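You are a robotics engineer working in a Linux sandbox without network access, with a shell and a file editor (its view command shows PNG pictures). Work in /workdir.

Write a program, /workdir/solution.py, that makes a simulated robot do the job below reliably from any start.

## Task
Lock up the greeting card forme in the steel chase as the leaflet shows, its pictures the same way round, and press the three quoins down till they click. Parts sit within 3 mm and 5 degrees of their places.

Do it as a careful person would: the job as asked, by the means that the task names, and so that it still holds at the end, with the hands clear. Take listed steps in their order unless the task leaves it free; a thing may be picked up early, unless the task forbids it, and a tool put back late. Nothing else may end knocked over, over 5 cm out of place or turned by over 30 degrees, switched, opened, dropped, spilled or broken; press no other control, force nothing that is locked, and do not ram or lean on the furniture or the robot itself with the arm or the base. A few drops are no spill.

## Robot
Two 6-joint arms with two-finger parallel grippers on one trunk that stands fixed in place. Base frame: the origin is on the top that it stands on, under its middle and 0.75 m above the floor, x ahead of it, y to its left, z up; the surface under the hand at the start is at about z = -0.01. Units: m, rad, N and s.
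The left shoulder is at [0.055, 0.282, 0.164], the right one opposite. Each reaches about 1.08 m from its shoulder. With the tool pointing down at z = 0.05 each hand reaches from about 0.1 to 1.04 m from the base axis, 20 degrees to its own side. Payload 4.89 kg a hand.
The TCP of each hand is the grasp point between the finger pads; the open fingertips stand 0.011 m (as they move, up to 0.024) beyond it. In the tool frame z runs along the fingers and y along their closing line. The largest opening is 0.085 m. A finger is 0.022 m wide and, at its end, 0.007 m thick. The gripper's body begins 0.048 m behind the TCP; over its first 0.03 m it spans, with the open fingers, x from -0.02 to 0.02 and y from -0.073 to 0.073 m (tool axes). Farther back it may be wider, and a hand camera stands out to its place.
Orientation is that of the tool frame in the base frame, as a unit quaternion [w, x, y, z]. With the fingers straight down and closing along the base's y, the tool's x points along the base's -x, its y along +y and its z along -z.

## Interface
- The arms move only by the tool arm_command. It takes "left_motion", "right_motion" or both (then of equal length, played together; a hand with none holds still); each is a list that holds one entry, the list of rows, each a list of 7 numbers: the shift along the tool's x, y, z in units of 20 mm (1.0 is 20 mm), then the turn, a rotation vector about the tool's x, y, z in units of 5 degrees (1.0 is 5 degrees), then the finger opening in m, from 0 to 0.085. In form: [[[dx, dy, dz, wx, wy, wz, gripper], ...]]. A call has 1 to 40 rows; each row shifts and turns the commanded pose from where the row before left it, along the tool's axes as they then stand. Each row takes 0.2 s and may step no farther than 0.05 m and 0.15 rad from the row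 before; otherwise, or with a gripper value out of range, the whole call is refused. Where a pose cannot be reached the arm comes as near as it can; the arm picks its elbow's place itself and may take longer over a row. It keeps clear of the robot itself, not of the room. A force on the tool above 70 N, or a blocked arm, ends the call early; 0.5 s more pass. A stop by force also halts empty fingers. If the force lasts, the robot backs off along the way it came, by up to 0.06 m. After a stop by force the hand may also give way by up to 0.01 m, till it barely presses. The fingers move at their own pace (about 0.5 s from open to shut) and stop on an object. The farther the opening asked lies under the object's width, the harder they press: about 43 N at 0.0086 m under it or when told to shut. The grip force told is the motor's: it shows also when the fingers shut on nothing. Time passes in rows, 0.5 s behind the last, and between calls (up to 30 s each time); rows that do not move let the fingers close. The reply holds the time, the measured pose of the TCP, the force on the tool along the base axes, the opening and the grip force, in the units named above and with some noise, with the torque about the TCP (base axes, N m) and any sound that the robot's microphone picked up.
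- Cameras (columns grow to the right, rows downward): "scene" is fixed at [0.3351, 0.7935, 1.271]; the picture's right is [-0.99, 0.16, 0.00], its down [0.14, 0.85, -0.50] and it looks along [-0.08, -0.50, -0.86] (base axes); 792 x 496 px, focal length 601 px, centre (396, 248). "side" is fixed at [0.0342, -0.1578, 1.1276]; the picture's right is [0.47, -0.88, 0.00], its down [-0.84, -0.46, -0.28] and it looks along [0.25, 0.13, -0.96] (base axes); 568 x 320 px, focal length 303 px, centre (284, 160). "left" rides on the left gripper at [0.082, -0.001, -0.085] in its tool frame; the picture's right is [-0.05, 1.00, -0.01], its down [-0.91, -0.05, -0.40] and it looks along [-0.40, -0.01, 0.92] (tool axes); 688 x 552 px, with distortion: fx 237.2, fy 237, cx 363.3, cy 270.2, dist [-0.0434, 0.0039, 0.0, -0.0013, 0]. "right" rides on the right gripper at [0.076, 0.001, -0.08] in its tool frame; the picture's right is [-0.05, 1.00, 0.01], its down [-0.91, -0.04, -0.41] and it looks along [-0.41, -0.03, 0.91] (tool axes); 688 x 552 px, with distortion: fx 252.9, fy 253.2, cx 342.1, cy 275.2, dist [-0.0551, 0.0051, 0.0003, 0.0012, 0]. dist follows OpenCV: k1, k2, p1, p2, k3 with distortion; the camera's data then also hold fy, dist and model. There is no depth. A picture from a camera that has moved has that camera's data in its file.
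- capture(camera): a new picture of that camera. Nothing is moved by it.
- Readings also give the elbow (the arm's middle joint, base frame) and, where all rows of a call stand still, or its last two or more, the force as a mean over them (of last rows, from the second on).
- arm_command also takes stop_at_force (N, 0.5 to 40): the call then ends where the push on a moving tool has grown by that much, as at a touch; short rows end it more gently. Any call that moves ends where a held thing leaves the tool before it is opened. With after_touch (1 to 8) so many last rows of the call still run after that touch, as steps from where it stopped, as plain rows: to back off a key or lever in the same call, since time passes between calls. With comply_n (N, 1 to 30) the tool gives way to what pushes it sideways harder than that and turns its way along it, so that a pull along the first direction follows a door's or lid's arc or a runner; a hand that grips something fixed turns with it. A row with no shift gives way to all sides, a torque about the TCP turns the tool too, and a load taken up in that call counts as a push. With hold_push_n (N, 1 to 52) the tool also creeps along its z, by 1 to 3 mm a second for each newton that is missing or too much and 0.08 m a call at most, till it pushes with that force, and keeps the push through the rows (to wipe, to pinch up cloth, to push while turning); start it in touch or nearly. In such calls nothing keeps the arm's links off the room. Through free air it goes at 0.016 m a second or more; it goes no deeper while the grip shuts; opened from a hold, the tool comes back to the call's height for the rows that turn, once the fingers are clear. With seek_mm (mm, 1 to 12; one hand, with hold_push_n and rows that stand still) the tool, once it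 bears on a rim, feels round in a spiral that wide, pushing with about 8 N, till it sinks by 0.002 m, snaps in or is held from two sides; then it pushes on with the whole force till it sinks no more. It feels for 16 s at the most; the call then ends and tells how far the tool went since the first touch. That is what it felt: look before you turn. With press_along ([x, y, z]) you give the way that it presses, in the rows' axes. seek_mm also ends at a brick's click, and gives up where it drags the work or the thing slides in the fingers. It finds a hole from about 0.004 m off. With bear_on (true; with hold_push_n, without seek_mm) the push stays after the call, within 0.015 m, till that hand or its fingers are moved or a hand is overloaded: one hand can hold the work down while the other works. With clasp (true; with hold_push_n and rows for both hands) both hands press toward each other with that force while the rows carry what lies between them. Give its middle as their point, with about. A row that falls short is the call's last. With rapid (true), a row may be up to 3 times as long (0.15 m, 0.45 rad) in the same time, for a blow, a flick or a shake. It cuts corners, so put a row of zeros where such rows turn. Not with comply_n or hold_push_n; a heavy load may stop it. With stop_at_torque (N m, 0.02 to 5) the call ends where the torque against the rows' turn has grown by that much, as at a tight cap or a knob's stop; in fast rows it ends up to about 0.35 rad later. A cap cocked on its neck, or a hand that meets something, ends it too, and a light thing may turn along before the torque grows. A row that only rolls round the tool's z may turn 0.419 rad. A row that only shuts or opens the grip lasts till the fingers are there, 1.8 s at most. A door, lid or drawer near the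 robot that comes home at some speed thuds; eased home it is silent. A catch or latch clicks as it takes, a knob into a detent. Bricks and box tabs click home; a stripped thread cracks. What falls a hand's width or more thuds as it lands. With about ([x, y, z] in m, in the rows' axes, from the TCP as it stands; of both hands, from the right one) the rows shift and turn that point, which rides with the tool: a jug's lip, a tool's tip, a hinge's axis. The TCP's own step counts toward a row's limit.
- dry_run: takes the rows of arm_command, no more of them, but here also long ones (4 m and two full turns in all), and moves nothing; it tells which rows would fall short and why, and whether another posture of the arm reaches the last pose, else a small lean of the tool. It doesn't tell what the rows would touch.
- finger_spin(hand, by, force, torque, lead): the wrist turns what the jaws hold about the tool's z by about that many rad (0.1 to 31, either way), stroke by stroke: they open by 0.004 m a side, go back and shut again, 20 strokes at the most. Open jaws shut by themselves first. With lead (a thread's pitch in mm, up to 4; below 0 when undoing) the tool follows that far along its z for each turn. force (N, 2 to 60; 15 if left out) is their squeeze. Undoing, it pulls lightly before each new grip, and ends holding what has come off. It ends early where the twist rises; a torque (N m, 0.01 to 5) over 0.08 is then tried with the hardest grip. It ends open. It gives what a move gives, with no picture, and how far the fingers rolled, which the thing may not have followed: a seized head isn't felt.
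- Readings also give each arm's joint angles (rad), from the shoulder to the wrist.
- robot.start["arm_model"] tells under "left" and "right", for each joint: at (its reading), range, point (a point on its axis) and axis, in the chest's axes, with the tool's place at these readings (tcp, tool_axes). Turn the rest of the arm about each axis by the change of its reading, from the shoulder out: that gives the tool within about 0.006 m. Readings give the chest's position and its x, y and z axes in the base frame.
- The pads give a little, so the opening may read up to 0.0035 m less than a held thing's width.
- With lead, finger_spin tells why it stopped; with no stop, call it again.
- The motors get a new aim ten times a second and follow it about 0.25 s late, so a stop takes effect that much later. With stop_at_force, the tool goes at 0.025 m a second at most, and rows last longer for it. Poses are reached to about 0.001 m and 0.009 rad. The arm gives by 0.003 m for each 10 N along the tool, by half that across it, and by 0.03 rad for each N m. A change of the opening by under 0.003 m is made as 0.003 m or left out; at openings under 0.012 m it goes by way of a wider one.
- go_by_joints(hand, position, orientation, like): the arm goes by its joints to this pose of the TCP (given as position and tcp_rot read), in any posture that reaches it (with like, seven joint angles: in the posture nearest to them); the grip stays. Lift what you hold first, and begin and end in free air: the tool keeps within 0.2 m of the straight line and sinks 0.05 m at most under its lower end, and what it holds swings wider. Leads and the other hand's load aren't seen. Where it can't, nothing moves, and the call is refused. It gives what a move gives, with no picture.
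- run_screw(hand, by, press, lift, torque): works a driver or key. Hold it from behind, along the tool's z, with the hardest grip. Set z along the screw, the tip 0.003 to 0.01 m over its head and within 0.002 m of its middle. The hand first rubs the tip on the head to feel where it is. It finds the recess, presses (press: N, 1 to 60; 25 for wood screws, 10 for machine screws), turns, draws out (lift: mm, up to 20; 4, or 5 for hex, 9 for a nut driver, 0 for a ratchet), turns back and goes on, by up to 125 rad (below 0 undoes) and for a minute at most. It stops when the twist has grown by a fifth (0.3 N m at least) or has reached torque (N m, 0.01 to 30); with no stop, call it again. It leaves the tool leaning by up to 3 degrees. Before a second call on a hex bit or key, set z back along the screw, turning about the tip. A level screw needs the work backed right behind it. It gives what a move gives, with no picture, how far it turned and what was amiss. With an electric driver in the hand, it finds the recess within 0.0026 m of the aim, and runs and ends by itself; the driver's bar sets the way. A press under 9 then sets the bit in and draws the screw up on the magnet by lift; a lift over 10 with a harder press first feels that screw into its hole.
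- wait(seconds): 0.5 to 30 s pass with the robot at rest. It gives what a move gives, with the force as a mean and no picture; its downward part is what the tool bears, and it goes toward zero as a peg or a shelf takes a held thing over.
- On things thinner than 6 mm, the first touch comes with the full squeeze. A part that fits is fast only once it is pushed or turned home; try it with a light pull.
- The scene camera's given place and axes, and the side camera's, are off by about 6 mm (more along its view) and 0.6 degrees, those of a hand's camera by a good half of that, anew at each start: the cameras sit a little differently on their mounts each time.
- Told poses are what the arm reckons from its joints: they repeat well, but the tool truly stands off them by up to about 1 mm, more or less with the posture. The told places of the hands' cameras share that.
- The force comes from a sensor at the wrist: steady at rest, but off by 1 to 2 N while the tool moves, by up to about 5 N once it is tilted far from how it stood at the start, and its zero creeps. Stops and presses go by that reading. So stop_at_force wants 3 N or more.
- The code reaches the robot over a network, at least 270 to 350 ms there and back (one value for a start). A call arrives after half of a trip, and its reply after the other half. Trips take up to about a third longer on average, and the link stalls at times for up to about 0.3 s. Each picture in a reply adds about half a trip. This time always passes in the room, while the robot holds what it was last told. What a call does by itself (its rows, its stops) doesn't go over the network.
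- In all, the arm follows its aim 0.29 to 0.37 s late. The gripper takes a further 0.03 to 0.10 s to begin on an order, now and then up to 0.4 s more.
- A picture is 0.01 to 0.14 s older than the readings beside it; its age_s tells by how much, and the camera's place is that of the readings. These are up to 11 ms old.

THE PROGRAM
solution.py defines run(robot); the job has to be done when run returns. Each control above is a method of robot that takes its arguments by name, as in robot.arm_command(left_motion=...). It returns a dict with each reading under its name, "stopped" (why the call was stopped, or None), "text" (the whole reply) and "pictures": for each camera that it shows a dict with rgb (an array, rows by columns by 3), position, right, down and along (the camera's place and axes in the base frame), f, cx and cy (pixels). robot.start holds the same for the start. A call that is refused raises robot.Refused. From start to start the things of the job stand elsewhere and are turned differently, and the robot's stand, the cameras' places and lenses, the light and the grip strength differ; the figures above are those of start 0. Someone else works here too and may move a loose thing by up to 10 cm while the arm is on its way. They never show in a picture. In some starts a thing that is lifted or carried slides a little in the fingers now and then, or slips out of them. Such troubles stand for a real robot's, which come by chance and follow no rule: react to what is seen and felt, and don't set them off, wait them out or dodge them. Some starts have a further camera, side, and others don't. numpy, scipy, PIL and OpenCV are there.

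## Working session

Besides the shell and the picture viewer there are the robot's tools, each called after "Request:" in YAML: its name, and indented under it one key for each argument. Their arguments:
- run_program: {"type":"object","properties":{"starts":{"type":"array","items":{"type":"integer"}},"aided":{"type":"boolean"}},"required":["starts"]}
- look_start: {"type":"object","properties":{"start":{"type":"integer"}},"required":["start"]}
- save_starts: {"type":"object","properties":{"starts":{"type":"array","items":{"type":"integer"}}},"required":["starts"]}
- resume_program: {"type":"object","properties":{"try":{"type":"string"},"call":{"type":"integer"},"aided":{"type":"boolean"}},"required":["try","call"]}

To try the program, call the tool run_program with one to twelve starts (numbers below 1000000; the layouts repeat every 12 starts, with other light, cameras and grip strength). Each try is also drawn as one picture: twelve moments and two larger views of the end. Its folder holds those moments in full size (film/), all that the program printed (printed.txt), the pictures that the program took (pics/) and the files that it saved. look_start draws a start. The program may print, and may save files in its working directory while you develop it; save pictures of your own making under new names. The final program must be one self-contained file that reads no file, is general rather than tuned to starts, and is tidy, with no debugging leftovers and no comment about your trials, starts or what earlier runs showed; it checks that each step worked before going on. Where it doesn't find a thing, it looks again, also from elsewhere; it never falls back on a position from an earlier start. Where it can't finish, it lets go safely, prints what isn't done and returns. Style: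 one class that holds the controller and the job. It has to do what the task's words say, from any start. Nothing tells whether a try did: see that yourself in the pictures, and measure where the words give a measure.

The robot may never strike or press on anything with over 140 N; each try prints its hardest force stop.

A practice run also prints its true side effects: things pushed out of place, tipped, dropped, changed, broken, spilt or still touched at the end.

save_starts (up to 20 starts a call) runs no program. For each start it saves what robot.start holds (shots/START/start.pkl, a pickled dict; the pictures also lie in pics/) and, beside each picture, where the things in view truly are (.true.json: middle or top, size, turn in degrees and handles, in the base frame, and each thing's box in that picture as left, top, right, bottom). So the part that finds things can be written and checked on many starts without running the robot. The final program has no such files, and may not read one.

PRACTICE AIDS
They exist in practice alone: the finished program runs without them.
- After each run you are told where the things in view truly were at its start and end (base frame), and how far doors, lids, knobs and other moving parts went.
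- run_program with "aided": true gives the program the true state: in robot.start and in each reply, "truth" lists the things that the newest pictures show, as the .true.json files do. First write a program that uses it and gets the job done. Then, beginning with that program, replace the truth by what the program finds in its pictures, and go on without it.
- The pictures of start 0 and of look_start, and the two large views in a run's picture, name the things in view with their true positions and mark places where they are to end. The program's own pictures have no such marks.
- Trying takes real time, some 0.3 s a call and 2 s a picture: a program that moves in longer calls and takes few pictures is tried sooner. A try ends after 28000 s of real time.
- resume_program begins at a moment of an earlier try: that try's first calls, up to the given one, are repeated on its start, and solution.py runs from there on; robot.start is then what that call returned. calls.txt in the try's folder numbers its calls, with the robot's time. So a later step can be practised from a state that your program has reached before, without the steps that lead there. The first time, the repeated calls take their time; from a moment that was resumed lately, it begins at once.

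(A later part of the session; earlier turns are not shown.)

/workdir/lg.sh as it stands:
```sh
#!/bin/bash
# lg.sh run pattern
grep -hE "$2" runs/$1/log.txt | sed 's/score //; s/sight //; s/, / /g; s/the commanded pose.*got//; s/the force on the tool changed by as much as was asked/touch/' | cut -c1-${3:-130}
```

```bash
cd /workdir && cat dev/p7_job.py
```

```text
# ---------------------------------------------------------------- the job

CAMERA = np.array([0.08, 0.0, -0.083])
TABLE_ROOM = (-0.16, -0.36, 0), (0.2, 0.36, 0)
STEEP = (0, -0.25, 0.25, -0.5, 0.5, -0.75, -1.0)
ASKEW = list(itertools.product((0, -0.4, 0.4), (0, -0.25, 0.25)))
PARKS = [np.array([swing, 0.5, 0.68, 0, 0, 0]) for swing in (2.0, 2.8, 1.2, 0.4)]


class Compositor:
    """Drives the robot and locks up the forme. One hand works while the other is parked."""

    def __init__(self, robot):
        self.robot = robot
        self.readings = dict(robot.start)
        self.aims = {hand: self.pose(hand) for hand in HANDS}
        self.openings = dict.fromkeys(HANDS, OPEN)
        self.hand = HANDS[0]
        self.rng = np.random.default_rng(0)
        self.chases = {}
        self.fixtures = [make_box([0.86, 0, 0], np.eye(3), [1.0, 0.9, 0.58])]
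        self.loose, self.placed = [], []
        self.held = None
        self.lost_at = np.array([0.3, 0.0, 0.0])
        self.jaw_errors = [0.0]
        self.clicks = 0

    # ------------------------------------------------------------ what is known

    @property
    def chase(self):
        """The chase as the working hand measures it."""
        return self.chases[self.hand]

    @property
    def level(self):
        """Height of the table."""
        return self.chase.centre[2] - BED_THICKNESS if self.hand in self.chases else 0.0

    def pose(self, hand=None):
        w, x, y, z = self.readings[(hand or self.hand) + "_tcp_rot"]
        return (np.array(self.readings[(hand or self.hand) + "_position"], float),
                Rotation.from_quat([x, y, z, w]).as_matrix())

    def stance(self, hand):
        return stance_of(hand, *self.pose(hand))

    def reading(self, name):
        return np.array(self.readings[f"{self.hand}_{name}"], float)

    def things(self, but=None):
        """All that is known to stand on the table."""
        frame = chase_boxes(self.chase) if self.hand in self.chases else []
        return [box for box in self.loose + self.placed + self.fixtures + frame if box is not but]

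    def neighbours(self, part):
        return [box for box in self.things(part) if box_distance(box, part.centre) < 0.2]

    def slack(self, hand, stances, opening=OPEN, park=None, among=None):
        """Room to spare in each stance.

        The arm keeps above all that lies on the table, unless it is to reach down among some boxes.
        """
        arm = arm_balls(hand, stances, opening)
        other = arm_balls(OTHER[hand], (self.stance(OTHER[hand]) if park is None else park)[None], OPEN)
        balls = all_balls(arm)
        robot = np.minimum(own_gap(arm), gap(balls, all_balls(other))) - 0.025
        if among is None:
            balls, floor = balls[:, 10:], self.level + 0.036
            among = self.fixtures + [part for part in self.loose if part.centre[2] > self.level + 0.016]
            if self.held:
                load = carried(self.held.balls, arm.position, arm.axes)
                robot = np.minimum.reduce([robot, gap(load, arm.root), gap(load, all_balls(other)), gap(load, MAST)])
                balls = np.concatenate([balls, load], 1)
        else:
            balls, floor = balls[:, 10:-4], self.level + 0.006
        height = np.minimum(lowest(balls) - floor, lowest(arm.wrist) - self.level - 0.055)
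        room = np.where(arm.allowed, np.minimum(robot, height), -1)
        close = room > -0.03
        room[close] = np.minimum(room[close], least_distance(among, balls[close]) - 0.007)
        return room

    # ------------------------------------------------------------ moving

    def follow(self, poses, rest=0, **options):
        """Moves the working hand through these poses; returns why it was stopped, or None."""
        position, axes = self.aims[self.hand]
        opening = float(self.openings[self.hand])
        rows = []
        for next_position, next_axes in poses:
            shift, spin = next_position - position, to_rotvec(axes.T @ next_axes)
            count = max(1, int(np.ceil(max(norm(shift) / 0.049, norm(spin) / 0.147))))
            for row in range(count):
                local = shift @ axes @ from_rotvec(spin * row / count)
                rows.append([*(local / count / 0.02).tolist(), *(np.degrees(spin) / count / 5).tolist(), opening])
            position, axes = next_position, next_axes
        rows += [[0.0] * 6 + [opening]] * rest
        self.aims[self.hand] = position, axes
        for first in range(0, len(rows), 40):
            reply = self.robot.arm_command(**{self.hand + "_motion": [rows[first:first + 40]]}, **options)
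            self.readings = dict(reply)
            self.clicks += any(sound in str(reply.get("heard")) for sound in ("snap", "click"))
            if reply["stopped"]:
                reached, turned = self.pose()
                self.aims[self.hand] = reached, axes if norm(to_rotvec(axes.T @ turned)) < 0.02 else turned
                return reply["stopped"]
        return None

    def settle(self, position, axes, tolerance=MM):
        """Takes out what is left between the measured pose and this one, in free air."""
        for _ in range(3):
            reached, turned = self.pose()
            if norm(reached - position) < tolerance and norm(to_rotvec(axes.T @ turned)) < 0.012:
                break
            self.aims[self.hand] = reached, turned
            if self.follow([(position, axes)], rest=1):
                return False
        return norm(self.pose()[0] - position) < 0.004

    def travel(self, goal, tolerance=0.003):
        """Takes the working hand to a stance along a free route; tells whether it got there."""
        hand = self.hand
        opening = self.held.grip.width if self.held else max(self.openings[hand], self.reading("opening"))
        for _ in range(3):
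            start = self.stance(hand)
            margin = min(0.0, self.slack(hand, np.array([start, goal]), opening).min() - 0.002)
            route = find_route(start, goal, lambda stances: self.slack(hand, stances, opening) > margin, self.rng)
            if route is None:
                continue
            poses = []
            for a, b in zip(route, route[1:]):
                positions, axes = pose_of(hand, np.linspace(a, b, 21))
                rows = max(norm(np.diff(positions, axis=0)).max() / (0.03 if self.held else 0.047),
                           norm(to_rotvec(np.swapaxes(axes[1:], 1, 2) @ axes[:-1])).max() / 0.14)
                poses += zip(*pose_of(hand, np.linspace(a, b, int(20 * rows) + 2)[1:]))
                poses.append(poses[-1])
            self.aims[hand] = self.pose()
            if self.follow(poses[:-1]):
                return False
            if norm(self.pose()[0] - poses[-1][0]) < 0.02 and self.settle(*poses[-1], tolerance):
                return True
        return False

    def shift(self, vector):
        position, axes = self.aims[self.hand]
        return self.follow([(position + vector, axes)])

    def feel(self, direction, free, farthest, force=5):
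        """Goes along a direction till the hand touches, slowly once the free way is behind it."""
        position, axes = self.aims[self.hand]
        free = max(0.0, free)
        ways = np.r_[np.linspace(0, free, int(free / 0.004) + 2)[1:],
                     np.linspace(free, farthest, int(np.ceil((farthest - free) / MM)) + 1)[1:]]
        return self.follow([(position + way * direction, axes) for way in ways], stop_at_force=force)

    def set_fingers(self, opening):
        self.openings[self.hand] = min(OPEN, opening)
        self.follow([], rest=2)

    def take_over(self, hand, park=PARKS[0]):
        """Parks the other hand and makes this one the working hand."""
        before = self.chases.get(self.hand)
        self.hand = OTHER[hand]
        if norm(self.stance(self.hand) - park) > 0.05:
            self.travel(park, 0.02)
        self.hand = hand
        for part in self.placed:
            between_hands = turn(2, self.chase.yaw - before.yaw)
            part.centre = self.chase.centre + between_hands @ (part.centre - before.centre)
            part.axes = between_hands @ part.axes

    # ------------------------------------------------------------ looking

    def snap(self):
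        """A view from the working hand's camera."""
        hand = self.hand
        view = make_view(self.robot.capture(camera=hand)["pictures"][hand])
        own, other = (arm_balls(side, self.stance(side)[None], OPEN) for side in (hand, OTHER[hand]))
        mask_robot(view, *self.pose(), self.reading("opening"), np.vstack([MAST, own.root[0], all_balls(other)[0]]))
        if hand in self.chases:
            mount_camera(view, self.chase.mount)
        image, seen = plan_picture(view, plan_grid(np.array([0.25, 0, self.level]), (0.24, 0.56), 0.008))
        view.white = np.median(image[seen] if seen.sum() > 100 else view.image[view.clear > 0], 0) + np.float32(0.002)
        return view

    def look_at(self, point, distance, heading=None, lean=0.0):
        """A view of a point from about this distance, heading and lean, or None if there is no way."""
        options = np.array(list(itertools.product(np.radians(np.arange(-180, 180, 15)),
                                                  (0, -0.25, 0.25, -0.5, 0.5, -0.7, 0.7), (0, 0.04, 0.09))))
        axes = tool_axes((heading or 0.0) + options[:, 0], lean + options[:, 1])
        stances = stance_of(self.hand, point - axes[..., 2] * (distance + options[:, 2:]) - axes @ CAMERA, axes)
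        cost = abs(options) @ [0 if heading is None else 1, 2, 6]
        cost += 0.3 * norm((stances - self.stance(self.hand)) * STANCE_WEIGHT)
        free = np.flatnonzero(self.slack(self.hand, stances) > 0.004)
        self.openings[self.hand] = OPEN
        for index in free[np.argsort(cost[free])][:3]:
            if self.travel(stances[index], 0.02):
                return self.snap()
        return None

    def note(self, view):
        """Brings the list of loose parts up to date with a view."""
        fixed = self.fixtures + self.placed + chase_boxes(self.chase)
        confirmed = []
        for part in self.loose:
            sight = view.position - part.centre
            if part.fallen or norm(sight[:2]) > 1.4 * sight[2]:
                continue
            seen = fit_near(view, part, fixed + [other for other in self.loose if other is not part])
            if seen.sight > 0.6 and seen.score > 0.6:
                confirmed.append(seen)
                if norm(sight) / seen.sight ** 2 < max(0.3, part.range):
                    vars(part).update(vars(seen), range=norm(sight), view=view)
            if seen.sight > 0.8:
                part.trust = min(max(0.6, part.trust), part.trust + seen.score - 0.6)
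        sure = [part for part in confirmed if part.score > 0.8]
        for part in spot_parts(view, KINDS, self.chase.scale, self.level, fixed, sure):
            rivals = [other for other in self.loose
                      if min(box_distance(other, part.centre), box_distance(part, other.centre)) < 0.003]
            if part.score > 0.7 and part.sight > 0.75 and all(
                    part.score > other.score + 0.03 and not other.fallen for other in rivals):
                self.forget(*rivals)
                self.loose.append(loose_part(part, part.score - 0.6, view))
        self.forget(*[part for part in self.loose if part.trust < 0])

    def is_loose(self, part):
        return any(part is other for other in self.loose)

    def forget(self, *parts):
        self.loose = [part for part in self.loose if not any(part is other for other in parts)]

    def calibrate(self):
        """Measures the chase and the working hand's camera against each other; returns the views."""
        side = SIDE[self.hand]
        for x, y in ((0.28, 0.12), (0.28, -0.1), (0.4, 0.2), (0.2, 0.25)):
            overview = self.look_at(np.array([x, y * side, 0]), 0.42, 0.0)
            rough = overview and spot_chase([overview])
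            if not rough or rough.score < 0.12:
                continue
            views = [self.look_at(rough.centre + turn(2, rough.yaw) @ [x, y * side, 0], distance,
                                  rough.yaw + heading * side, lean)
                     for x, y, distance, heading, lean in (
                         (0.0, -0.04, 0.22, 1.2, 0), (-0.04, 0.08, 0.19, 0, 0), (-0.04, -0.08, 0.19, 0, 0),
                         (0.0, 0.08, 0.2, -1.57, 0.35), (0.06, 0.06, 0.2, -1.57, -0.2), (0.04, 0.0, 0.19, -3.0, 0))]
            views = [overview] + [view for view in views if view]
            chase = fit_chase(views, rough, 0.02)
            self.openings[self.hand] = 0.016
            above = stance_of(self.hand, chase.centre + 0.065 * UP, tool_axes(chase.yaw - 1.57 * side))
            if len(views) < 4 or chase.score < 0.8 or not self.travel(above):
                continue
            drop = self.pose()[0][2] - tip_length(0.016) - chase.centre[2]
            touched = self.feel(-UP, drop - 0.004, drop + 0.004, 4)
            chase.centre[2] = self.pose()[0][2] - tip_length(0.016)
            self.shift(LIFT)
            if touched:
                self.chases[self.hand] = fit_chase(views, chase, 1e-6)
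                return views
        raise RuntimeError("the chase was not found")

    def survey(self):
        """Finds the chase, the leaflet and the loose parts with both hands' cameras."""
        for self.hand in HANDS:
            self.shift(UP * max(0.0, 0.36 - self.pose()[0][2]))
        views, room = [], []
        for hand in HANDS:
            side = SIDE[hand]
            self.take_over(hand)
            fresh = self.calibrate()
            leaflet = find_leaflet(fresh[:1], self.chase)
            if leaflet and not room:
                axes = turn(2, self.chase.yaw)
                self.fixtures = room = [leaflet, make_box(self.chase.centre + 0.98 * axes[:, 0], axes, [1, 4, 4])]
            fresh += [self.look_at(np.array([x, y * side, 0]), distance, heading * side) for x, y, distance, heading in
                      ((0.16, -0.18, 0.33, -2.5), (0.52, 0.38, 0.4, 0.4), (0.28, 0.42, 0.36, 1.3))]
            for view in filter(None, fresh):
                self.note(view)
                views.append(view)
        if not room:
            raise RuntimeError("the leaflet was not found")
        self.fixtures = room + find_cartons(views, self.level, room[:1] + self.loose)

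    def is_missing(self, kind):
        return sum(part.kind is kind for part in self.loose + self.placed) < sum(row[0] is kind for row in FORME)

    def locate(self, views, kind, point, half, guess=None, decoys=()):
        """The likeliest pose of a part round a point, in whatever way it lies."""
        known = [box for box in [*self.things(guess), *decoys] if box_distance(box, point) < 0.3 and box.size.max() < 0.3]
        grid = plan_grid(np.r_[point[:2], self.level], (half, half), MM)
        return recognise(views, kind, kind.size * self.chase.scale, grid, known + ground_boxes(self.chase)[1:],
                         guess, self.rng)

    def examine(self, part):
        """Looks at a loose part from all sides to see how it lies; tells whether it is there."""
        box, kind = standing(part), part.kind
        views = [self.look_at(part.centre, 0.15 + box.size[2], yaw_of(box) + quarter * np.pi / 2, lean)
                 for quarter, lean in enumerate((0, -0.55, -0.55, -0.55, -0.55))]
        views = [view for view in views if view]
        seen = len(views) > 1 and self.locate(views, kind, part.centre, 0.05 + part.size.max(), part)
        if not seen or seen.edges < 0.27 or seen.colour < 0.4 or seen.face < (0.42 if kind.ways == 1 else 0.2):
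            self.forget(part)
            return False
        if kind.face is None:
            same = min(seen.axes @ like_turns(part.size), key=lambda axes: abs(axes - part.axes).sum())
            part.gauged &= abs(same - part.axes).max() < 0.4
            seen.axes = same if part.gauged else rolled_away(seen, self.lost_at)
        vars(part).update(vars(seen), fallen=True, examined=True)
        return True

    def search(self, kind):
        """Looks round where a part was lost, and then all over the table, till none of its kind is missing."""
        spots = sorted(itertools.product((0.08, 0.28, 0.48), (-0.55, -0.33, -0.11, 0.11, 0.33, 0.55)),
                       key=lambda spot: norm(spot - self.lost_at[:2]))
        for number, spot in enumerate([self.lost_at[:2]] * 2 + spots):
            if not self.is_missing(kind):
                return
            if number:
                self.take_over(HANDS[int(spot[1] < 0)])
            point, heading = np.r_[spot, self.level], self.rng.uniform(-np.pi, np.pi)
            views = [self.look_at(point, 0.25, heading + 2.1 * third, lean) for third, lean in enumerate((0, -0.35, -0.35))]
            views = [view for view in views if view]
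            before, decoys = list(self.loose), []
            for view in views:
                self.note(view)
            for part in [part for part in self.loose if not any(part is other for other in before)]:
                part.trust = 1.0
                self.examine(part)
            while len(views) > 1 and self.is_missing(kind) and len(decoys) < 3:
                part = self.locate(views, kind, point, 0.16, decoys=decoys)
                if part.edges < 0.24 or part.colour < 0.35:
                    break
                self.loose.append(loose_part(part, trust=1.0))
                self.examine(self.loose[-1])
                decoys.append(part)

    # ------------------------------------------------------------ planning

    def place_of(self, index):
        """The box where a part of the forme belongs."""
        kind, from_left, from_top = FORME[index]
        axes = turn(2, self.chase.yaw)
        local = np.r_[BED / 2 - np.array([from_top, from_left]) * MM, kind.size[2] / 2]
        return make_box(self.chase.centre + axes @ local * self.chase.scale, axes,
                        kind.size * self.chase.scale, kind=kind)

    def reachable(self, hand, positions, axes, opening, park, boxes):
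        """Which tool poses the hand can sink into from above."""
        free = self.slack(hand, stance_of(hand, positions, axes), opening, park, boxes) > 0
        free[free] = self.slack(hand, stance_of(hand, positions[free] + LIFT, axes[free]), opening, park, boxes) > 0
        return free

    def picks(self, part, grips, boxes):
        """Plans to take a part by one of these grips, the surest first."""
        if not grips:
            return
        positions, axes = map(np.array, zip(*(tool_at(part, grip) for grip in grips)))
        spans = np.round([abs(grip.axes[:, 1]) @ np.minimum(part.size, max(0.04, grip.width)) for grip in grips], 4)
        near = [box for box in boxes if box_distance(box, part.centre) < 0.15] + ground_boxes(self.chase)
        cost, openings = np.full(len(grips), np.inf), spans.copy()
        for span, spare in itertools.product(set(spans), (0.007, 0.012, 0.02)):
            index = np.flatnonzero(spans == span)
            fingers = carried(finger_points(min(OPEN, span + spare)), positions[index], axes[index])
            index = index[least_distance(near, fingers) > 1.5 * MM]
            cost[index] = [grips[i].cost + 0.01 / spare for i in index]
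            openings[index] = min(OPEN, span + spare)
        for park in PARKS:
            plans = []
            for hand, opening in itertools.product(HANDS, set(openings[cost < np.inf])):
                index = np.flatnonzero((openings == opening) & (cost < np.inf))
                plans += [Record(cost=cost[i] + 0.5 * (hand != self.hand), hand=hand, park=park, grip=grips[i],
                                 opening=opening, position=positions[i], axes=axes[i])
                          for i in index[self.reachable(hand, positions[index], axes[index], opening, park, boxes)]]
            yield from sorted(plans, key=lambda plan: plan.cost)

    def plan_landing(self, plan, place, boxes):
        """Where to set a part down in the chase so that the fingers have room and it can be pushed home."""
        steps = [0.0] if place.kind.name in QUOINS else np.arange(5, 40, 2) * MM
        backs = np.array([(x, y, 0) for x in steps for y in steps])
        near = [box for box in boxes if box_distance(box, place.centre) < 0.15]
        rim = on_box(place, waist_shares(place.size) - 0.4 * UP)
        if len(backs) > 1:
            rim = np.vstack([rim, place.centre + 2 * MM * UP - (place.axes * (place.size / 2 + 0.012)).T[:2]])
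            backs = backs[least_distance(near, rim - (backs @ place.axes.T)[:, None]) > 1.5 * MM]
        for way in range(place.kind.ways * (len(backs) > 0)):
            landing = make_box(place.centre, turn(2, 2 * np.pi * way / place.kind.ways) @ place.axes, place.size,
                               kind=place.kind)
            position, axes = tool_at(landing, plan.grip)
            if not self.reachable(plan.hand, position[None], axes[None], plan.grip.width + 0.005, plan.park, boxes)[0]:
                continue
            fingers = carried(finger_points(plan.grip.width + 0.004), position - backs @ place.axes.T, axes)
            room = least_distance(near, fingers[:, :len(fingers[0]) * 7 // 9])
            best = np.argmin(backs.sum(1) + 12 * np.maximum(0, 3 * MM - room))
            if room[best] > MM:
                landing.centre = place.centre - place.axes @ backs[best]
                return landing
        return None

    def plan_rest(self, plan, part, place, boxes):
        """A roomy spot on the table to set a part down on, from where it can be taken further."""
        flat, count = swung(part, plan.grip), 1500
        box = standing(flat)
        spots = self.chase.centre + self.rng.uniform(*TABLE_ROOM, (count, 3)) @ turn(2, self.chase.yaw).T
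        spots[:, 2] = self.level + box.size[2] / 2
        yaws = self.rng.uniform(-np.pi, np.pi, count)
        rim = carried(on_box(box, waist_shares(box.size)) - box.centre, spots, turn(2, yaws))
        room = least_distance(boxes + ground_boxes(self.chase)[1:], rim - UP * box.size[2] / 2)
        cost = (0.5 * norm(spots - part.centre) + abs(spots[:, 0] - 0.33) + 0.02 * abs(yaws)
                - 8 * np.minimum(room, 0.05))
        order = np.array([i for i in np.argsort(cost) if room[i] > 0.028], int)
        axes = turn(2, yaws[order]) @ flat.axes
        free = self.reachable(plan.hand, spots[order] + axes @ plan.grip.position, axes @ plan.grip.axes,
                              plan.opening, plan.park, boxes)
        for spot, turned in zip(spots[order][free][:8], axes[free]):
            landing = make_box(spot, turned, part.size, kind=part.kind)
            if self.plan_step(landing, place, boxes):
                return landing
        return None

    def plan_step(self, part, place, boxes):
        """A move that takes an upright part into the chase, or turns a fallen one; or None."""
        upright = not turns_left(part)
        grips = carrying_grips(part) if upright else turning_grips(part)
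        if upright and part.kind.name in QUOINS:
            grips = [grip for grip in grips if grip.width == part.size.max()]
        for plan in self.picks(part, grips, boxes):
            plan.into_chase = upright
            plan.landing = self.plan_landing(plan, place, boxes) if upright else self.plan_rest(plan, part, place, boxes)
            if plan.landing:
                return plan
        return None

    def plan_move(self, part, place):
        """The next step for a loose part or, where there is none, a move to a better spot; or None."""
        boxes = self.things(part)
        plan = standing(part).axes[2, 2] > 0.997 and self.plan_step(part, place, boxes)
        if plan:
            return plan
        for grips in (carrying_grips(part), carrying_grips(part, STEEP, ASKEW)):
            for plan in itertools.islice(self.picks(part, grips, boxes), 6):
                plan.into_chase, plan.landing = False, self.plan_rest(plan, part, place, boxes)
                if plan.landing:
                    return plan
        return None

    def plan_drag(self, part):
        """A short free way along which a part comes to lie where it can be gripped; or else any way."""
        box = standing(part)
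        rim = on_box(box, waist_shares(box.size) - 0.3 * UP)
        room = min(0.0, least_distance(self.neighbours(part), rim)) - 0.5 * MM
        ways = turn(2, yaw_of(box) + self.rng.permutation(8) * np.pi / 4)[..., 0]
        for length, way in itertools.product((0.005, 0.009, 0.013, 0.02, 0.035, 0.06), ways):
            moved = make_box(part.centre + length * way, part.axes, part.size, kind=part.kind)
            swept = rim + np.linspace(0, length, 8)[:, None, None] * way
            if least_distance(self.neighbours(part), swept).min() > room and next(
                    self.picks(moved, carrying_grips(moved), self.things(part)), None):
                return (length + MM) * way
        return 0.015 * ways[0]
```

```bash
cd /workdir && cat dev/p8_work.py; cat dev/traces.py dev/debug.py
```

```text
    # ------------------------------------------------------------ handling

    def hold(self, part, grip):
        """Notes that the working hand holds a part by this grip."""
        radius = part.size.min() / 2
        spans = [np.linspace(radius - half, half - radius, int(half / radius + 0.9)) for half in part.size / 2]
        centres = (np.array(list(itertools.product(*spans))) - grip.position) @ grip.axes
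        self.held = Record(part=part, grip=grip, balls=np.c_[centres, np.full(len(centres), radius)])

    def holding(self):
        if self.held and self.reading("opening") < self.held.grip.width - 6 * MM:
            self.held, self.lost_at = None, self.pose()[0]
        return self.held is not None

    def let_go(self, part, spare):
        """Opens the fingers a little and draws them up clear of the part."""
        self.set_fingers(self.reading("opening") + spare)
        self.held = None
        self.shift(rise_over(part))

    def look_closely(self, part, plan):
        """Measures a loose part from nearby; tells whether it is still there."""
        if part.fallen:
            return part.examined or self.examine(part)
        above = stance_of(self.hand, plan.position + 0.065 * UP, plan.axes)
        self.openings[self.hand] = OPEN
        for attempt in range(3):
            if attempt == 0 and self.slack(self.hand, above[None])[0] > 0 and self.travel(above):
                view = self.snap()
            else:
                view = self.look_at(part.centre, 0.17, self.rng.uniform(-np.pi, np.pi) if attempt else None)
            if view:
                self.note(view)
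                if not self.is_loose(part):
                    return False
                if part.view is view:
                    return part.score > 0.86 or self.examine(part)
        return self.examine(part)

    def pick(self, part, plan):
        """Grips a loose part and lifts it; tells whether it is held."""
        rise = rise_over(part)
        self.openings[self.hand] = plan.opening
        for other in self.loose:
            other.examined = False
        if not self.travel(stance_of(self.hand, plan.position + rise, plan.axes), MM):
            return False
        if self.feel(-UP, rise[2] - MM, rise[2], 7):
            part.fallen = True
            self.shift(rise)
            return False
        self.set_fingers(plan.grip.width - 0.009)
        excess = self.reading("opening") - plan.grip.width - np.median(self.jaw_errors)
        if_rolled = standing(part).size[2] - plan.grip.width
        rolled = abs(if_rolled) > MM and abs(excess - if_rolled) < min(abs(excess), MM)
        if rolled or not -4.5 * MM < excess < 1.5 * MM:
            if rolled:
                part.axes = part.axes @ from_rotvec(np.pi / 2 * np.round(np.cross(plan.grip.axes[:, 1], part.axes[2])))
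                part.axes = rolled_away(part, self.lost_at)
            part.fallen |= excess > -6 * MM
            part.gauged = rolled
            self.let_go(part, max(4 * MM, plan.opening - self.reading("opening")))
            return False
        self.jaw_errors.append(self.reading("opening") - plan.grip.width)
        self.forget(part)
        self.hold(part, plan.grip)
        self.follow([(plan.position + LIFT * share, plan.axes) for share in np.linspace(0, 1, 8)[1:] ** 1.5])
        return self.holding()

    def lower(self, landing):
        """Brings the held part down on a landing; returns by how much it stays above, or None."""
        position, axes = tool_at(landing, self.held.grip)
        arrived = self.travel(stance_of(self.hand, position + LIFT, axes), MM)
        if not self.holding() or not arrived:
            return None
        self.feel(-UP, LIFT[2] - (0.022 if landing.kind.name in QUOINS else 0.004), LIFT[2] + 0.006, 6)
        return self.pose()[0][2] - position[2] if self.holding() else None

    def find_slot(self, landing):
        """Tries the held quoin a little to either side till it sinks into its slot; tells whether it did."""
        position, axes = tool_at(landing, self.held.grip)
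        across = landing.axes[:, np.argmin(landing.size[:2])]
        for step in (0, 1, -1, 2, -2, 3, -3, 4, -4, 5, -5):
            if step:
                reached = self.pose()[0] + 0.004 * UP
                aside = position + 0.7 * MM * step * across + UP * (reached - position)
                self.follow([(reached, axes), (reached, axes), (aside, axes)], rest=1)
                self.feel(-UP, 0, aside[2] - position[2] + 0.002, 6)
            if 4 * MM < self.pose()[0][2] - position[2] < 13 * MM:
                self.feel(-UP, 0, self.pose()[0][2] - position[2] + 0.004, 12)
            if not self.holding() or self.pose()[0][2] - position[2] < 10 * MM:
                return self.holding()
        return False

    def set_down(self, part, plan):
        """Sets the held part down as planned, or else back; returns it as it then lies, or None if it fell."""
        short = self.lower(plan.landing)
        if short is not None and plan.into_chase and part.kind.name in QUOINS:
            down = self.find_slot(plan.landing)
        else:
            down = short is not None and short < 8 * MM
        if self.held and not down:
            self.shift(LIFT)
            plan.into_chase, plan.landing = False, part
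            if self.lower(part) is None and self.held:
                raise RuntimeError(f"there is no way to set the {part.kind.name} down")
        if not self.held:
            return None
        self.let_go(plan.landing, 4 * MM if plan.into_chase else plan.opening - plan.grip.width)
        vars(part).update(centre=plan.landing.centre, axes=plan.landing.axes, range=np.inf)
        part.fallen = part.gauged = turns_left(part) > 0
        return part

    def push(self, part, place, axis):
        """Pushes a part toward the top (axis 0) or left wall (axis 1) with one fingertip till it bears."""
        ahead, across = place.axes[:, axis], place.axes[:, 1 - axis]
        skew = abs(wrap(yaw_of(part) - yaw_of(place), np.pi / 2))
        way = max(0.0, (place.centre - part.centre) @ ahead)
        lead = 2.5 * MM + 0.012 * skew
        boxes = self.neighbours(part)
        options = []
        for side, aside, height in itertools.product((-1, 1), np.arange(-8, 9, 2) * MM, (7 * MM, 10 * MM, 12 * MM)):
            axes = from_rotvec(0.28 * np.cross(ahead, UP)) @ tool_axes(np.arctan2(ahead[1], ahead[0]) + side * np.pi / 2)
            tip = part.centre - ahead * (place.size[axis] / 2 + lead) + across * aside + UP * (height - part.size[2] / 2)
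            position = tip - axes @ [0, -np.sign(axes[:, 1] @ ahead) * OPEN / 2, tip_length(OPEN)]
            room = least_distance(boxes, carried(finger_points(OPEN), np.linspace(position, position + way * ahead, 4), axes))
            options.append((abs(aside) + height + 10 * max(0, 2 * MM - room.min()), position, axes))
        for hand in (self.hand, OTHER[self.hand]):
            last = self.stance(hand)[5]
            park = None if hand == self.hand else PARKS[0]
            for _, position, axes in sorted(options, key=lambda o: o[0] + 0.3 * MM * abs(stance_of(hand, *o[1:])[5] - last))[:6]:
                if not self.reachable(hand, position[None], axes[None], OPEN, park, self.things(part))[0]:
                    continue
                if hand != self.hand:
                    self.take_over(hand)
                self.openings[hand] = OPEN
                if not self.travel(stance_of(hand, position + 0.03 * UP, axes), MM):
                    return False
                bears = not self.feel(-UP, 0.029, 0.03, 4) and self.feel(ahead, lead + way - 0.002, lead + way + 0.007, 8)
                moved = (self.pose()[0] - position) @ ahead - lead
                part.centre = part.centre + ahead * max(0.0, moved)
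                back = self.aims[hand][0] - 2.5 * MM * ahead * (moved > -MM)
                self.follow([(back, axes), (back, axes), (back + LIFT, axes)])
                return bool(bears)
        return False

    def touch_top(self, part):
        """Sets the shut fingertips on the middle of a part; returns by how much it stands higher than thought."""
        box = standing(part)
        top = on_box(box, UP / 2)
        options = np.array(list(itertools.product((0, -0.3, 0.3, -0.6), np.array([0, 4, 2, 6, 1, 3, 5, 7]) * np.pi / 4)))
        axes = tool_axes(yaw_of(box) + np.pi / 2 * np.argmax(box.size[:2]) + options[:, 1], options[:, 0])
        positions = top + UP * 0.011 * abs(np.sin(options[:, :1])) - axes[..., 2] * tip_length(0)
        for hand in (self.hand, OTHER[self.hand]):
            for index in np.flatnonzero(self.reachable(hand, positions, axes, 0.0, PARKS[0], self.things(part)))[:2]:
                self.take_over(hand)
                self.openings[hand] = 0.0
                if self.travel(stance_of(hand, positions[index] + 0.03 * UP, axes[index]), MM):
                    self.feel(-UP, 0.02, 0.036, 4)
                    return self.pose()[0][2] - positions[index, 2]
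        raise RuntimeError(f"the {part.kind.name} is out of reach")

    def drag(self, part):
        """Slides a part that cannot be gripped into the open, with the fingertips on its top."""
        way = self.plan_drag(part)
        if self.touch_top(part) > -4 * MM:
            self.shift(-2.5 * MM * UP)
            self.feel(way / norm(way), 0, norm(way) + MM, 20)
        self.shift(LIFT)
        vars(part).update(centre=part.centre + way, fallen=True, examined=False)

    def measure(self, part):
        """Looks down on a part in the chase and fits it anew; tells whether it was seen standing there."""
        for attempt in range(3):
            view = self.look_at(part.centre, 0.16, self.rng.uniform(-np.pi, np.pi) if attempt else None)
            seen = view and fit_near(view, part, self.neighbours(part))
            if seen and seen.score > 0.5:
                vars(part).update(vars(seen))
                return True
        return False

    def seat(self, part, index):
        """Pushes a part that lies in the chase home; tells whether it is then seen at its place."""
        for attempt in range(5):
            if not self.measure(part):
                return False
            short, skew = self.misplacement(part, index)
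            if part.kind.name in QUOINS or attempt == 4 or skew > 0.4:
                break
            if attempt and short.max() < 1.2 * MM and skew < 0.04:
                break
            for axis in np.argsort(-short):
                self.push(part, self.place_of(index), axis)
        return self.sits(part, index)

    def misplacement(self, part, index):
        """How far a part stays from its place toward the top and the left, and how far it is turned."""
        place = self.place_of(index)
        return ((place.centre - part.centre) @ place.axes[:, :2],
                abs(wrap(yaw_of(part) - yaw_of(place), 2 * np.pi / part.kind.ways)))

    def sits(self, part, index, tolerance=2.8 * MM):
        short, skew = self.misplacement(part, index)
        return abs(short).max() < tolerance and skew < 0.08

    def press(self, quoin):
        """Presses a quoin down with the shut fingers till it clicks."""
        for force in (38, 52, 52):
            clicks = self.clicks
            if abs(self.touch_top(quoin)) < 0.012:
                self.follow([], rest=15, hold_push_n=force)
            self.aims[self.hand] = self.pose()
            self.shift(LIFT)
            quoin.clicked |= self.clicks > clicks
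            if quoin.clicked:
                return

    # ------------------------------------------------------------ the whole job

    def advance(self):
        """Brings the next part of the forme one move nearer to its place."""
        index = len(self.placed)
        kind = FORME[index][0]
        self.search(kind)
        parts = sorted((part for part in self.loose if part.kind is kind), key=lambda part: -part.trust)
        if not parts:
            raise RuntimeError(f"no {kind.name} was found")
        part = parts[0]
        plan = self.plan_move(part, self.place_of(index))
        if plan:
            self.take_over(plan.hand, plan.park)
        if not (self.look_closely(part, plan) if plan else part.examined or self.examine(part)):
            self.lost_at = part.centre
            return
        plan = self.plan_move(part, self.place_of(index))
        if not plan:
            self.drag(part)
            return
        self.take_over(plan.hand, plan.park)
        clicks, into_chase = self.clicks, plan.into_chase
        if not self.pick(part, plan) or not self.set_down(part, plan):
            return
        part.clicked = self.clicks > clicks
        if plan.into_chase and (self.seat(part, index) or part.clicked):
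            self.placed.append(part)
            return
        part.fallen |= plan.into_chase
        part.trust = 1.0
        self.loose.append(part)
        if into_chase:
            self.tidy()

    def shifted(self, tolerance):
        """Looks over the forme; returns the numbers of the parts that are not seen at their places."""
        across = turn(2, self.chase.yaw)[:, 1]
        views = [self.look_at(self.chase.centre + aside * across, 0.19) for aside in (-0.06, 0.0, 0.06)]
        numbers = []
        for index, part in enumerate(self.placed):
            fits = [fit_near(view, part, self.neighbours(part)) for view in views if view]
            if not any(fit.score > 0.5 and self.sits(fit, index, tolerance) for fit in fits):
                numbers += [] if self.measure(part) and self.sits(part, index, tolerance) else [index]
        return numbers

    def tidy(self):
        """Pushes home again what has shifted in the forme; a last part that stays amiss is taken anew."""
        amiss = [index for index in self.shifted(2.2 * MM) if not self.seat(self.placed[index], index)]
        while len(self.placed) - 1 in amiss and not self.placed[-1].clicked:
            self.loose.append(self.placed.pop())
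            vars(self.loose[-1]).update(fallen=True, trust=2.0)

    def withdraw(self):
        """Sets down whatever is still held and parks both hands."""
        if self.held:
            self.feel(-UP, self.pose()[0][2] - self.level - 0.05, self.pose()[0][2] - self.level, 6)
            self.let_go(self.held.part, 8 * MM)
        self.openings = dict.fromkeys(HANDS, OPEN)
        for self.hand in (self.hand, OTHER[self.hand]):
            self.travel(PARKS[0], 0.02)

    def lock_up(self):
        """Does the job; returns what is left undone."""
        self.survey()
        for count in (len(FORME) - 3, len(FORME)):
            for _ in range(8 * (count - len(self.placed))):
                if len(self.placed) < count:
                    self.advance()
            if len(self.placed) < count:
                raise RuntimeError(f"the {FORME[len(self.placed)][0].name} could not be placed")
            if count < len(FORME):
                self.tidy()
        for quoin in self.placed[-3:]:
            self.press(quoin)
        return ([f"a {quoin.kind.name} has not clicked" for quoin in self.placed[-3:] if not quoin.clicked]
                + [f"a {FORME[index][0].name} is not seen at its place" for index in self.shifted(3 * MM)])

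    def work(self):
        try:
            faults = self.lock_up()
        except (RuntimeError, self.robot.Refused) as error:
            faults = [str(error), f"{len(FORME) - len(self.placed)} parts are not placed and the forme is not locked"]
        self.withdraw()
        print("Not done: " + "; ".join(faults) if faults else "The forme is locked up and all three quoins have clicked.")


def run(robot):
    Compositor(robot).work()
traced('snap', keep)
traced('calibrate', lambda s, r: '%s yaw %.2f scale %.4f score %.2f n %d' % (mm(s.chase.centre), np.degrees(s.chase.yaw), s.chase.scale, s.chase.score, len(r)))
traced('survey', lambda s, r: str([(p.kind.name, mm(p.centre[:2]), round(float(p.trust), 2)) for p in s.loose if p.trust < .5]) + ' n=%d fixtures %d' % (len(s.loose), len(s.fixtures)))
traced('travel', lambda s, r, *a: '' if r else 'FAILED %s got %s' % (np.round(a[0], 2), np.round(s.stance(s.hand), 2)))
traced('look_at', lambda s, r, *a: '' if r else 'FAILED %s' % mm(a[0]))
traced('look_closely', lambda s, r, p, plan: '%s %s %s score %.2f cost %.1f' % (p.kind.name, r, mm(p.centre), p.score, plan.cost))
traced('plan_move', lambda s, r, p, place: 'NONE %s' % p.kind.name if not r else '' if r.into_chase else 'REST %s turns %d swing %.1f to %s' % (p.kind.name, turns_left(p), r.grip.swing, mm(r.landing.centre)))
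traced('pick', lambda s, r, p, plan: '%s open-width %s rolled %s' % (r, mm(s.reading('opening') - plan.grip.width), p.gauged))
traced('lower', lambda s, r, l: 'LOST' if r is None else 'short %s' % mm(r))
traced('find_slot', lambda s, r, l: '%s %s' % (r, s.held and mm((s.pose()[0] - tool_at(l, s.held.grip)[0]) @ turn(2, s.chase.yaw))))
traced('push', lambda s, r, p, place, axis: '%d %s %s' % (axis, r, mm((p.centre - place.centre) @ place.axes)[:2]))
traced('measure', lambda s, r, p: '%s score %.2f sight %.2f at %s yaw %.1f' % (r, p.score, p.sight, loc(s, p.centre)[:2], np.degrees(wrap(yaw_of(p) - s.chase.yaw, 2 * np.pi / p.kind.ways))))
traced('seat', lambda s, r, p, i: '%d %s %s' % (i, r, mm(-s.misplacement(p, i)[0])))
traced('press', lambda s, r, p: str(p.clicked))
def told(p): return '%s at %s up %s e%.2f c%.2f f%.2f' % (p.kind.name, mm(p.centre), p.axes[2].round(2), p.edges, p.colour, p.face)
traced('locate', lambda s, r, views, kind, point, half, guess=None, decoys=(): ('exam ' if guess else 'WIDE ') + told(r) + ' n%d' % len(views))
traced('examine', lambda s, r, p: '' if r else 'REJECTED')
traced('plan_drag', lambda s, r, p: 'DRAG %s' % mm(r))
traced('touch_top', lambda s, r, p: str(mm(r)))
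traced('shifted', lambda s, r, t: 'SHIFTED %s' % r)


# ---- development only
import pickle, time, traceback
LOG = []; VIEWS = []
def log(*a): LOG.append(' '.join(str(x) for x in a))
def mm(v): return np.round(np.asarray(v, float) * 1000, 1).tolist()
def traced(name, after):
    old = getattr(Compositor, name)
    def new(self, *a, **k):
        t = time.process_time(); r = old(self, *a, **k)
        try: text = after(self, r, *a, **k)
        except Exception as e: text = 'logerr %r' % e
        if text: log('%4d %s %s' % (self.robot.n, self.hand[0], name), text, '(%.0fs)' % (time.process_time() - t) if time.process_time() - t > 3 else '')
        return r
    setattr(Compositor, name, new)
def loc(s, p): return mm((p - s.chase.centre) @ turn(2, s.chase.yaw)) if s.hand in s.chases else mm(p)
class Spy:
    def __init__(s, robot): s.r = robot; s.start = robot.start; s.Refused = robot.Refused; s.n = 0; s.keys = None
    def __getattr__(s, name):
        def call(**k):
            s.n += 1; r = getattr(s.r, name)(**k)
            s.truth = r.get('truth', [])
            if name == 'arm_command':
                s.keys = s.keys or set(r)
                extra = {q: r[q] for q in set(r) - s.keys if not any(w in q for w in ('mean', 'allow', 'stop', 'hardest'))}
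                if extra or (r['stopped'] and 'stop_at_force' not in k) or 'hold_push_n' in k or 'ound' in r['text']:
                    log('%4d' % s.n, 'REPLY', r['stopped'], extra, [l for l in r['text'].split('\n') if not l.startswith(('left', 'right', 'chest', 'clock', 'stop', 'hardest', 'heard'))])
            return r
        return call
def keep(s, v):
    VIEWS.append(dict(n=s.robot.n, hand=s.hand, image=cv2.imencode('.jpg', np.uint8(v.image * 255 + .5), [1, 96, 7, 0x111111])[1], clear=cv2.imencode('.png', v.clear)[1],
                      **{k: getattr(v, k) for k in ('lens', 'dist', 'told', 'position', 'axes', 'white')}, pose=s.pose(), opening=s.reading('opening'),
                      held=s.held and (s.held.part.kind.name, s.held.part.size, vars(s.held.grip)), chase=s.chases.get(s.hand),
                      placed=[(p.kind.name, p.centre, p.axes, p.size) for p in s.placed], loose=[(p.kind.name, p.centre, p.axes, p.size) for p in s.loose], fixtures=s.fixtures, lost_at=s.lost_at, flags=[(p.trust, p.fallen, p.gauged) for p in s.loose]))
TRACES
def run(robot):
    job = Compositor(Spy(robot)); t = time.process_time()
    try: job.work()
    except Exception: log(traceback.format_exc()); print(traceback.format_exc()[-500:])
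    print('calls', job.robot.n, 'pictures', len(VIEWS), 'cpu', round(time.process_time() - t), 'clock', job.readings.get('clock'))
    open('log.txt', 'w').write('\n'.join(LOG) + '\n'); pickle.dump(VIEWS, open('views.pkl', 'wb'))
```

```bash
cd /workdir && for s in 6 11 0 14; do echo "== $s"; ./lg.sh 017_start$s 'LOST|REST|NONE|DRAG|WIDE|exam|REJECTED|FAILED|SHIFTED|pick False|Trace|survey|press' 140; done; cat off.py t7.py
```

```text
== 6
  51 r survey [] n=16 fixtures 3 (55s)
 252 r pick False open-width -9.2 rolled False 
 268 r locate exam long die at [371.5 -226.8 1.2] up [0. 0. 1.] e0.48 c0.90 f0.97 n5 
 344 r travel FAILED [-0.57  0.33  0.31  0.   -0.   -1.06] got [-0.89  0.73  0.31 -0.   -0.    1.81] 
 344 r lower LOST 
 360 r locate exam long stick at [438.0 219.8 -1.3] up [0. 0. 1.] e0.59 c0.91 f0.50 n5 
 392 r locate exam side stick at [456.0 71.5 -1.6] up [ 0. -0.  1.] e0.62 c0.90 f0.50 n5 
 418 r shifted SHIFTED [] 
 431 r plan_move REST red quoin turns 0 swing 0.0 to [329.2 -279.4 -0.8] 
 433 r plan_move REST red quoin turns 0 swing 0.0 to [349.0 -265.8 -0.8] 
 438 r travel FAILED [-0.07  0.3   0.31  0.   -0.    0.75] got [-0.1   0.32  0.31  0.    0.    0.74] 
 438 r lower LOST 
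 454 r locate exam red quoin at [401.3 -218.7 -1.6] up [ 0. -0.  1.] e0.56 c0.80 f0.97 n5 
 482 r press True 
 486 r press True 
 491 r press True 
 497 r shifted SHIFTED [] 
== 11
  50 r survey [] n=16 fixtures 3 (64s)
 277 l locate exam coin die at [286.3 -274.3 5.5] up [ 0. -0.  1.] e0.24 c0.90 f0.95 n5 
 277 l examine REJECTED 
 293 l locate exam coin die at [286.4 -274.1 6.2] up [-0.  0.  1.] e0.24 c0.90 f0.96 n5 
 293 l examine REJECTED 
 293 l locate WIDE coin die at [286.4 -274.2 6.1] up [ 0. -0.  1.] e0.25 c0.90 f0.95 n3 
 303 l locate exam coin die at [286.4 -274.2 5.6] up [-0. -0.  1.] e0.26 c0.90 f0.96 n5 
 303 l examine REJECTED 
 303 l locate WIDE coin die at [178.4 -406.8 9.0] up [-0.01 -0.92  0.39] e0.24 c0.89 f0.35 n3 
 313 l locate exam coin die at [184.8 -421.4 12.4] up [-0.78 -0.56 -0.28] e0.14 c0.91 f0.35 n5 
 313 l examine REJECTED 
 313 l locate WIDE coin die at [179.1 -361.7 10.7] up [-0.13  0.91  0.4 ] e0.24 c0.89 f0.35 n3 
 325 l locate exam coin die at [148.6 -357.8 5.8] up [ 0. -1. -0.] e0.14 c0.78 f0.35 n5 
 325 l examine REJECTED 
 343 r locate exam coin die at [285.9 -273.8 5.8] up [0. 0. 1.] e0.28 c0.89 f0.97 n5 
 442 l shifted SHIFTED [] 
 448 l pick False open-width -9.2 rolled False 
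 464 l locate exam red quoin at [419.1 -212.0 3.2] up [-0.  0.  1.] e0.55 c0.81 f0.97 n5 
 508 l press True 
 512 l press True 
 516 l press True 
 522 l shifted SHIFTED [] 
== 0
  50 r survey [] n=16 fixtures 3 (58s)
 160 r locate exam green spacer at [227.9 245.6 -0.0] up [0. 0. 1.] e0.59 c0.91 f0.50 n5 
 165 r pick False open-width 20.4 rolled False 
 175 r locate exam green spacer at [197.8 229.7 15.0] up [-0.  1. -0.] e0.11 c0.00 f0.50 n5 
 175 r examine REJECTED 
 192 r locate exam green spacer at [320.9 255.6 -0.2] up [-0.  0.  1.] e0.60 c0.91 f0.50 n5 
 346 l travel FAILED [-0.92  0.52  0.31  0.   -0.    1.06] got [-0.96  0.6   0.31  0.   -0.    1.42] 
 346 l lower LOST 
 362 l locate exam black quad at [315.7 -203.3 -0.5] up [-0. -0.  1.] e0.62 c0.76 f0.50 n5 
 398 r locate exam long stick at [184.3 170.0 -1.2] up [ 0. -0.  1.] e0.63 c0.91 f0.50 n5 
 456 r shifted SHIFTED [] 
 467 l locate exam long stick at [268.4 -22.7 4.0] up [-0.  0.  1.] e0.42 c0.62 f0.50 n5 
 518 l shifted SHIFTED [] 
 567 r press True 
 571 r press True 
 576 r press True 
 584 r shifted SHIFTED [] 
== 14
  50 r survey [('long die' [75.6 -175.0] 0.33) ('red quoin' [65.0 275.5] 0.34)] n=15 fixtures 3 (59s)
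 143 l shifted SHIFTED [] 
 251 r locate WIDE black quad at [81.9 -359.6 8.4] up [0.19 0.56 0.81] e0.36 c0.80 f0.50 n3 
 261 r locate exam black quad at [72.8 -358.7 8.5] up [ 0. -1. -0.] e0.32 c0.77 f0.50 n5 
 261 r plan_move NONE black quad 
 261 r plan_move NONE black quad 
 261 r plan_drag DRAG [51.2 33.1 0.0] 
from ds import *
import time
exec(open('dev/p6_plan.py').read());exec(compile(open('dev/p7_job.py').read(),'dev/p7_job.py','exec'))
C=pickle.load(open('chases.pkl','rb'));L=pickle.load(open('leaflets.pkl','rb'));CA=pickle.load(open('cartons.pkl','rb'));K={k.name:k for k in KINDS}
def world(s):
    st={}
    for h in HANDS:
        p,R=pose_of(h,PARKS[0]);q=Rotation.from_matrix(R).as_quat();st[h+'_position']=p;st[h+'_tcp_rot']=np.roll(q,1)
    j=Compositor(Record(start=st));j.chases={h:C[s,h] for h in HANDS};c=j.chase;j.fixtures=[L[s]]+CA[s]
    for t in truth(s):
        k=K[NAMES[t['name']]];j.loose.append(make_box([*t['centre'][:2],j.level+k.size[2]*c.scale/2],turn(2,np.radians(t['yaw']+90)),k.size*c.scale,kind=k))
    return j
def job(s):
    j=world(s);o=f'{s}: ';t0=time.time()
    for i,(k,_,_) in enumerate(FORME):
        p=[p for p in j.loose if p.kind is k][0];pl=j.place_of(i);P=j.plan_move(p,pl)
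        if P is None: o+=f'\n   [{i} {k.name} NONE {p.centre.round(3)} {np.degrees(yaw_of(p)):.0f}]'
        else:
            j.hand=P.hand
            if P.cost>2.6 or not P.into_chase: o+=f' {i}{P.hand[0]}{P.cost:.1f}'+(f'p{P.park[0]}' if P.park[0]!=2 else '')+('' if P.into_chase else f' REST{P.landing.centre.round(2)}')
        j.forget(p);j.placed.append(pl)
    return o+f' t={time.time()-t0:.0f}'
if __name__=='__main__':
    from multiprocessing import Pool
    for o in Pool(2).imap(job,range(12)): print(o)
from off import *
j=world(2);p=[p for p in j.loose if p.kind is QUAD and p.centre[1]>0.3][0]
G=carrying_grips(p,STEEP,ASKEW);P,A=map(np.array,zip(*(tool_at(p,g) for g in G)))
for h in HANDS:
  for park in PARKS[:2]:
    st=stance_of(h,P,A);sl=j.slack(h,st,0.032,park,j.things(p));arm=arm_balls(h,st,0.032);ot=arm_balls(OTHER[h],park[None],OPEN)
    for i in list(np.argsort(-sl)[:2])+list(np.argsort(-sl+0.003*np.array([g.cost for g in G]))[:1]):
        print(h,park[0],round(sl[i],4),st[i].round(2),round(G[i].cost,1),'own',own_gap(arm)[i].round(3),'other',gap(all_balls(arm),all_balls(ot))[i].round(3),'hand/root',[gap(arm.hand[i:i+1,k],r.root[i:i+1] if r is arm else r.root).round(3)[0] for r in(arm,ot) for k in(slice(-4,None),slice(0,-4))])
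```

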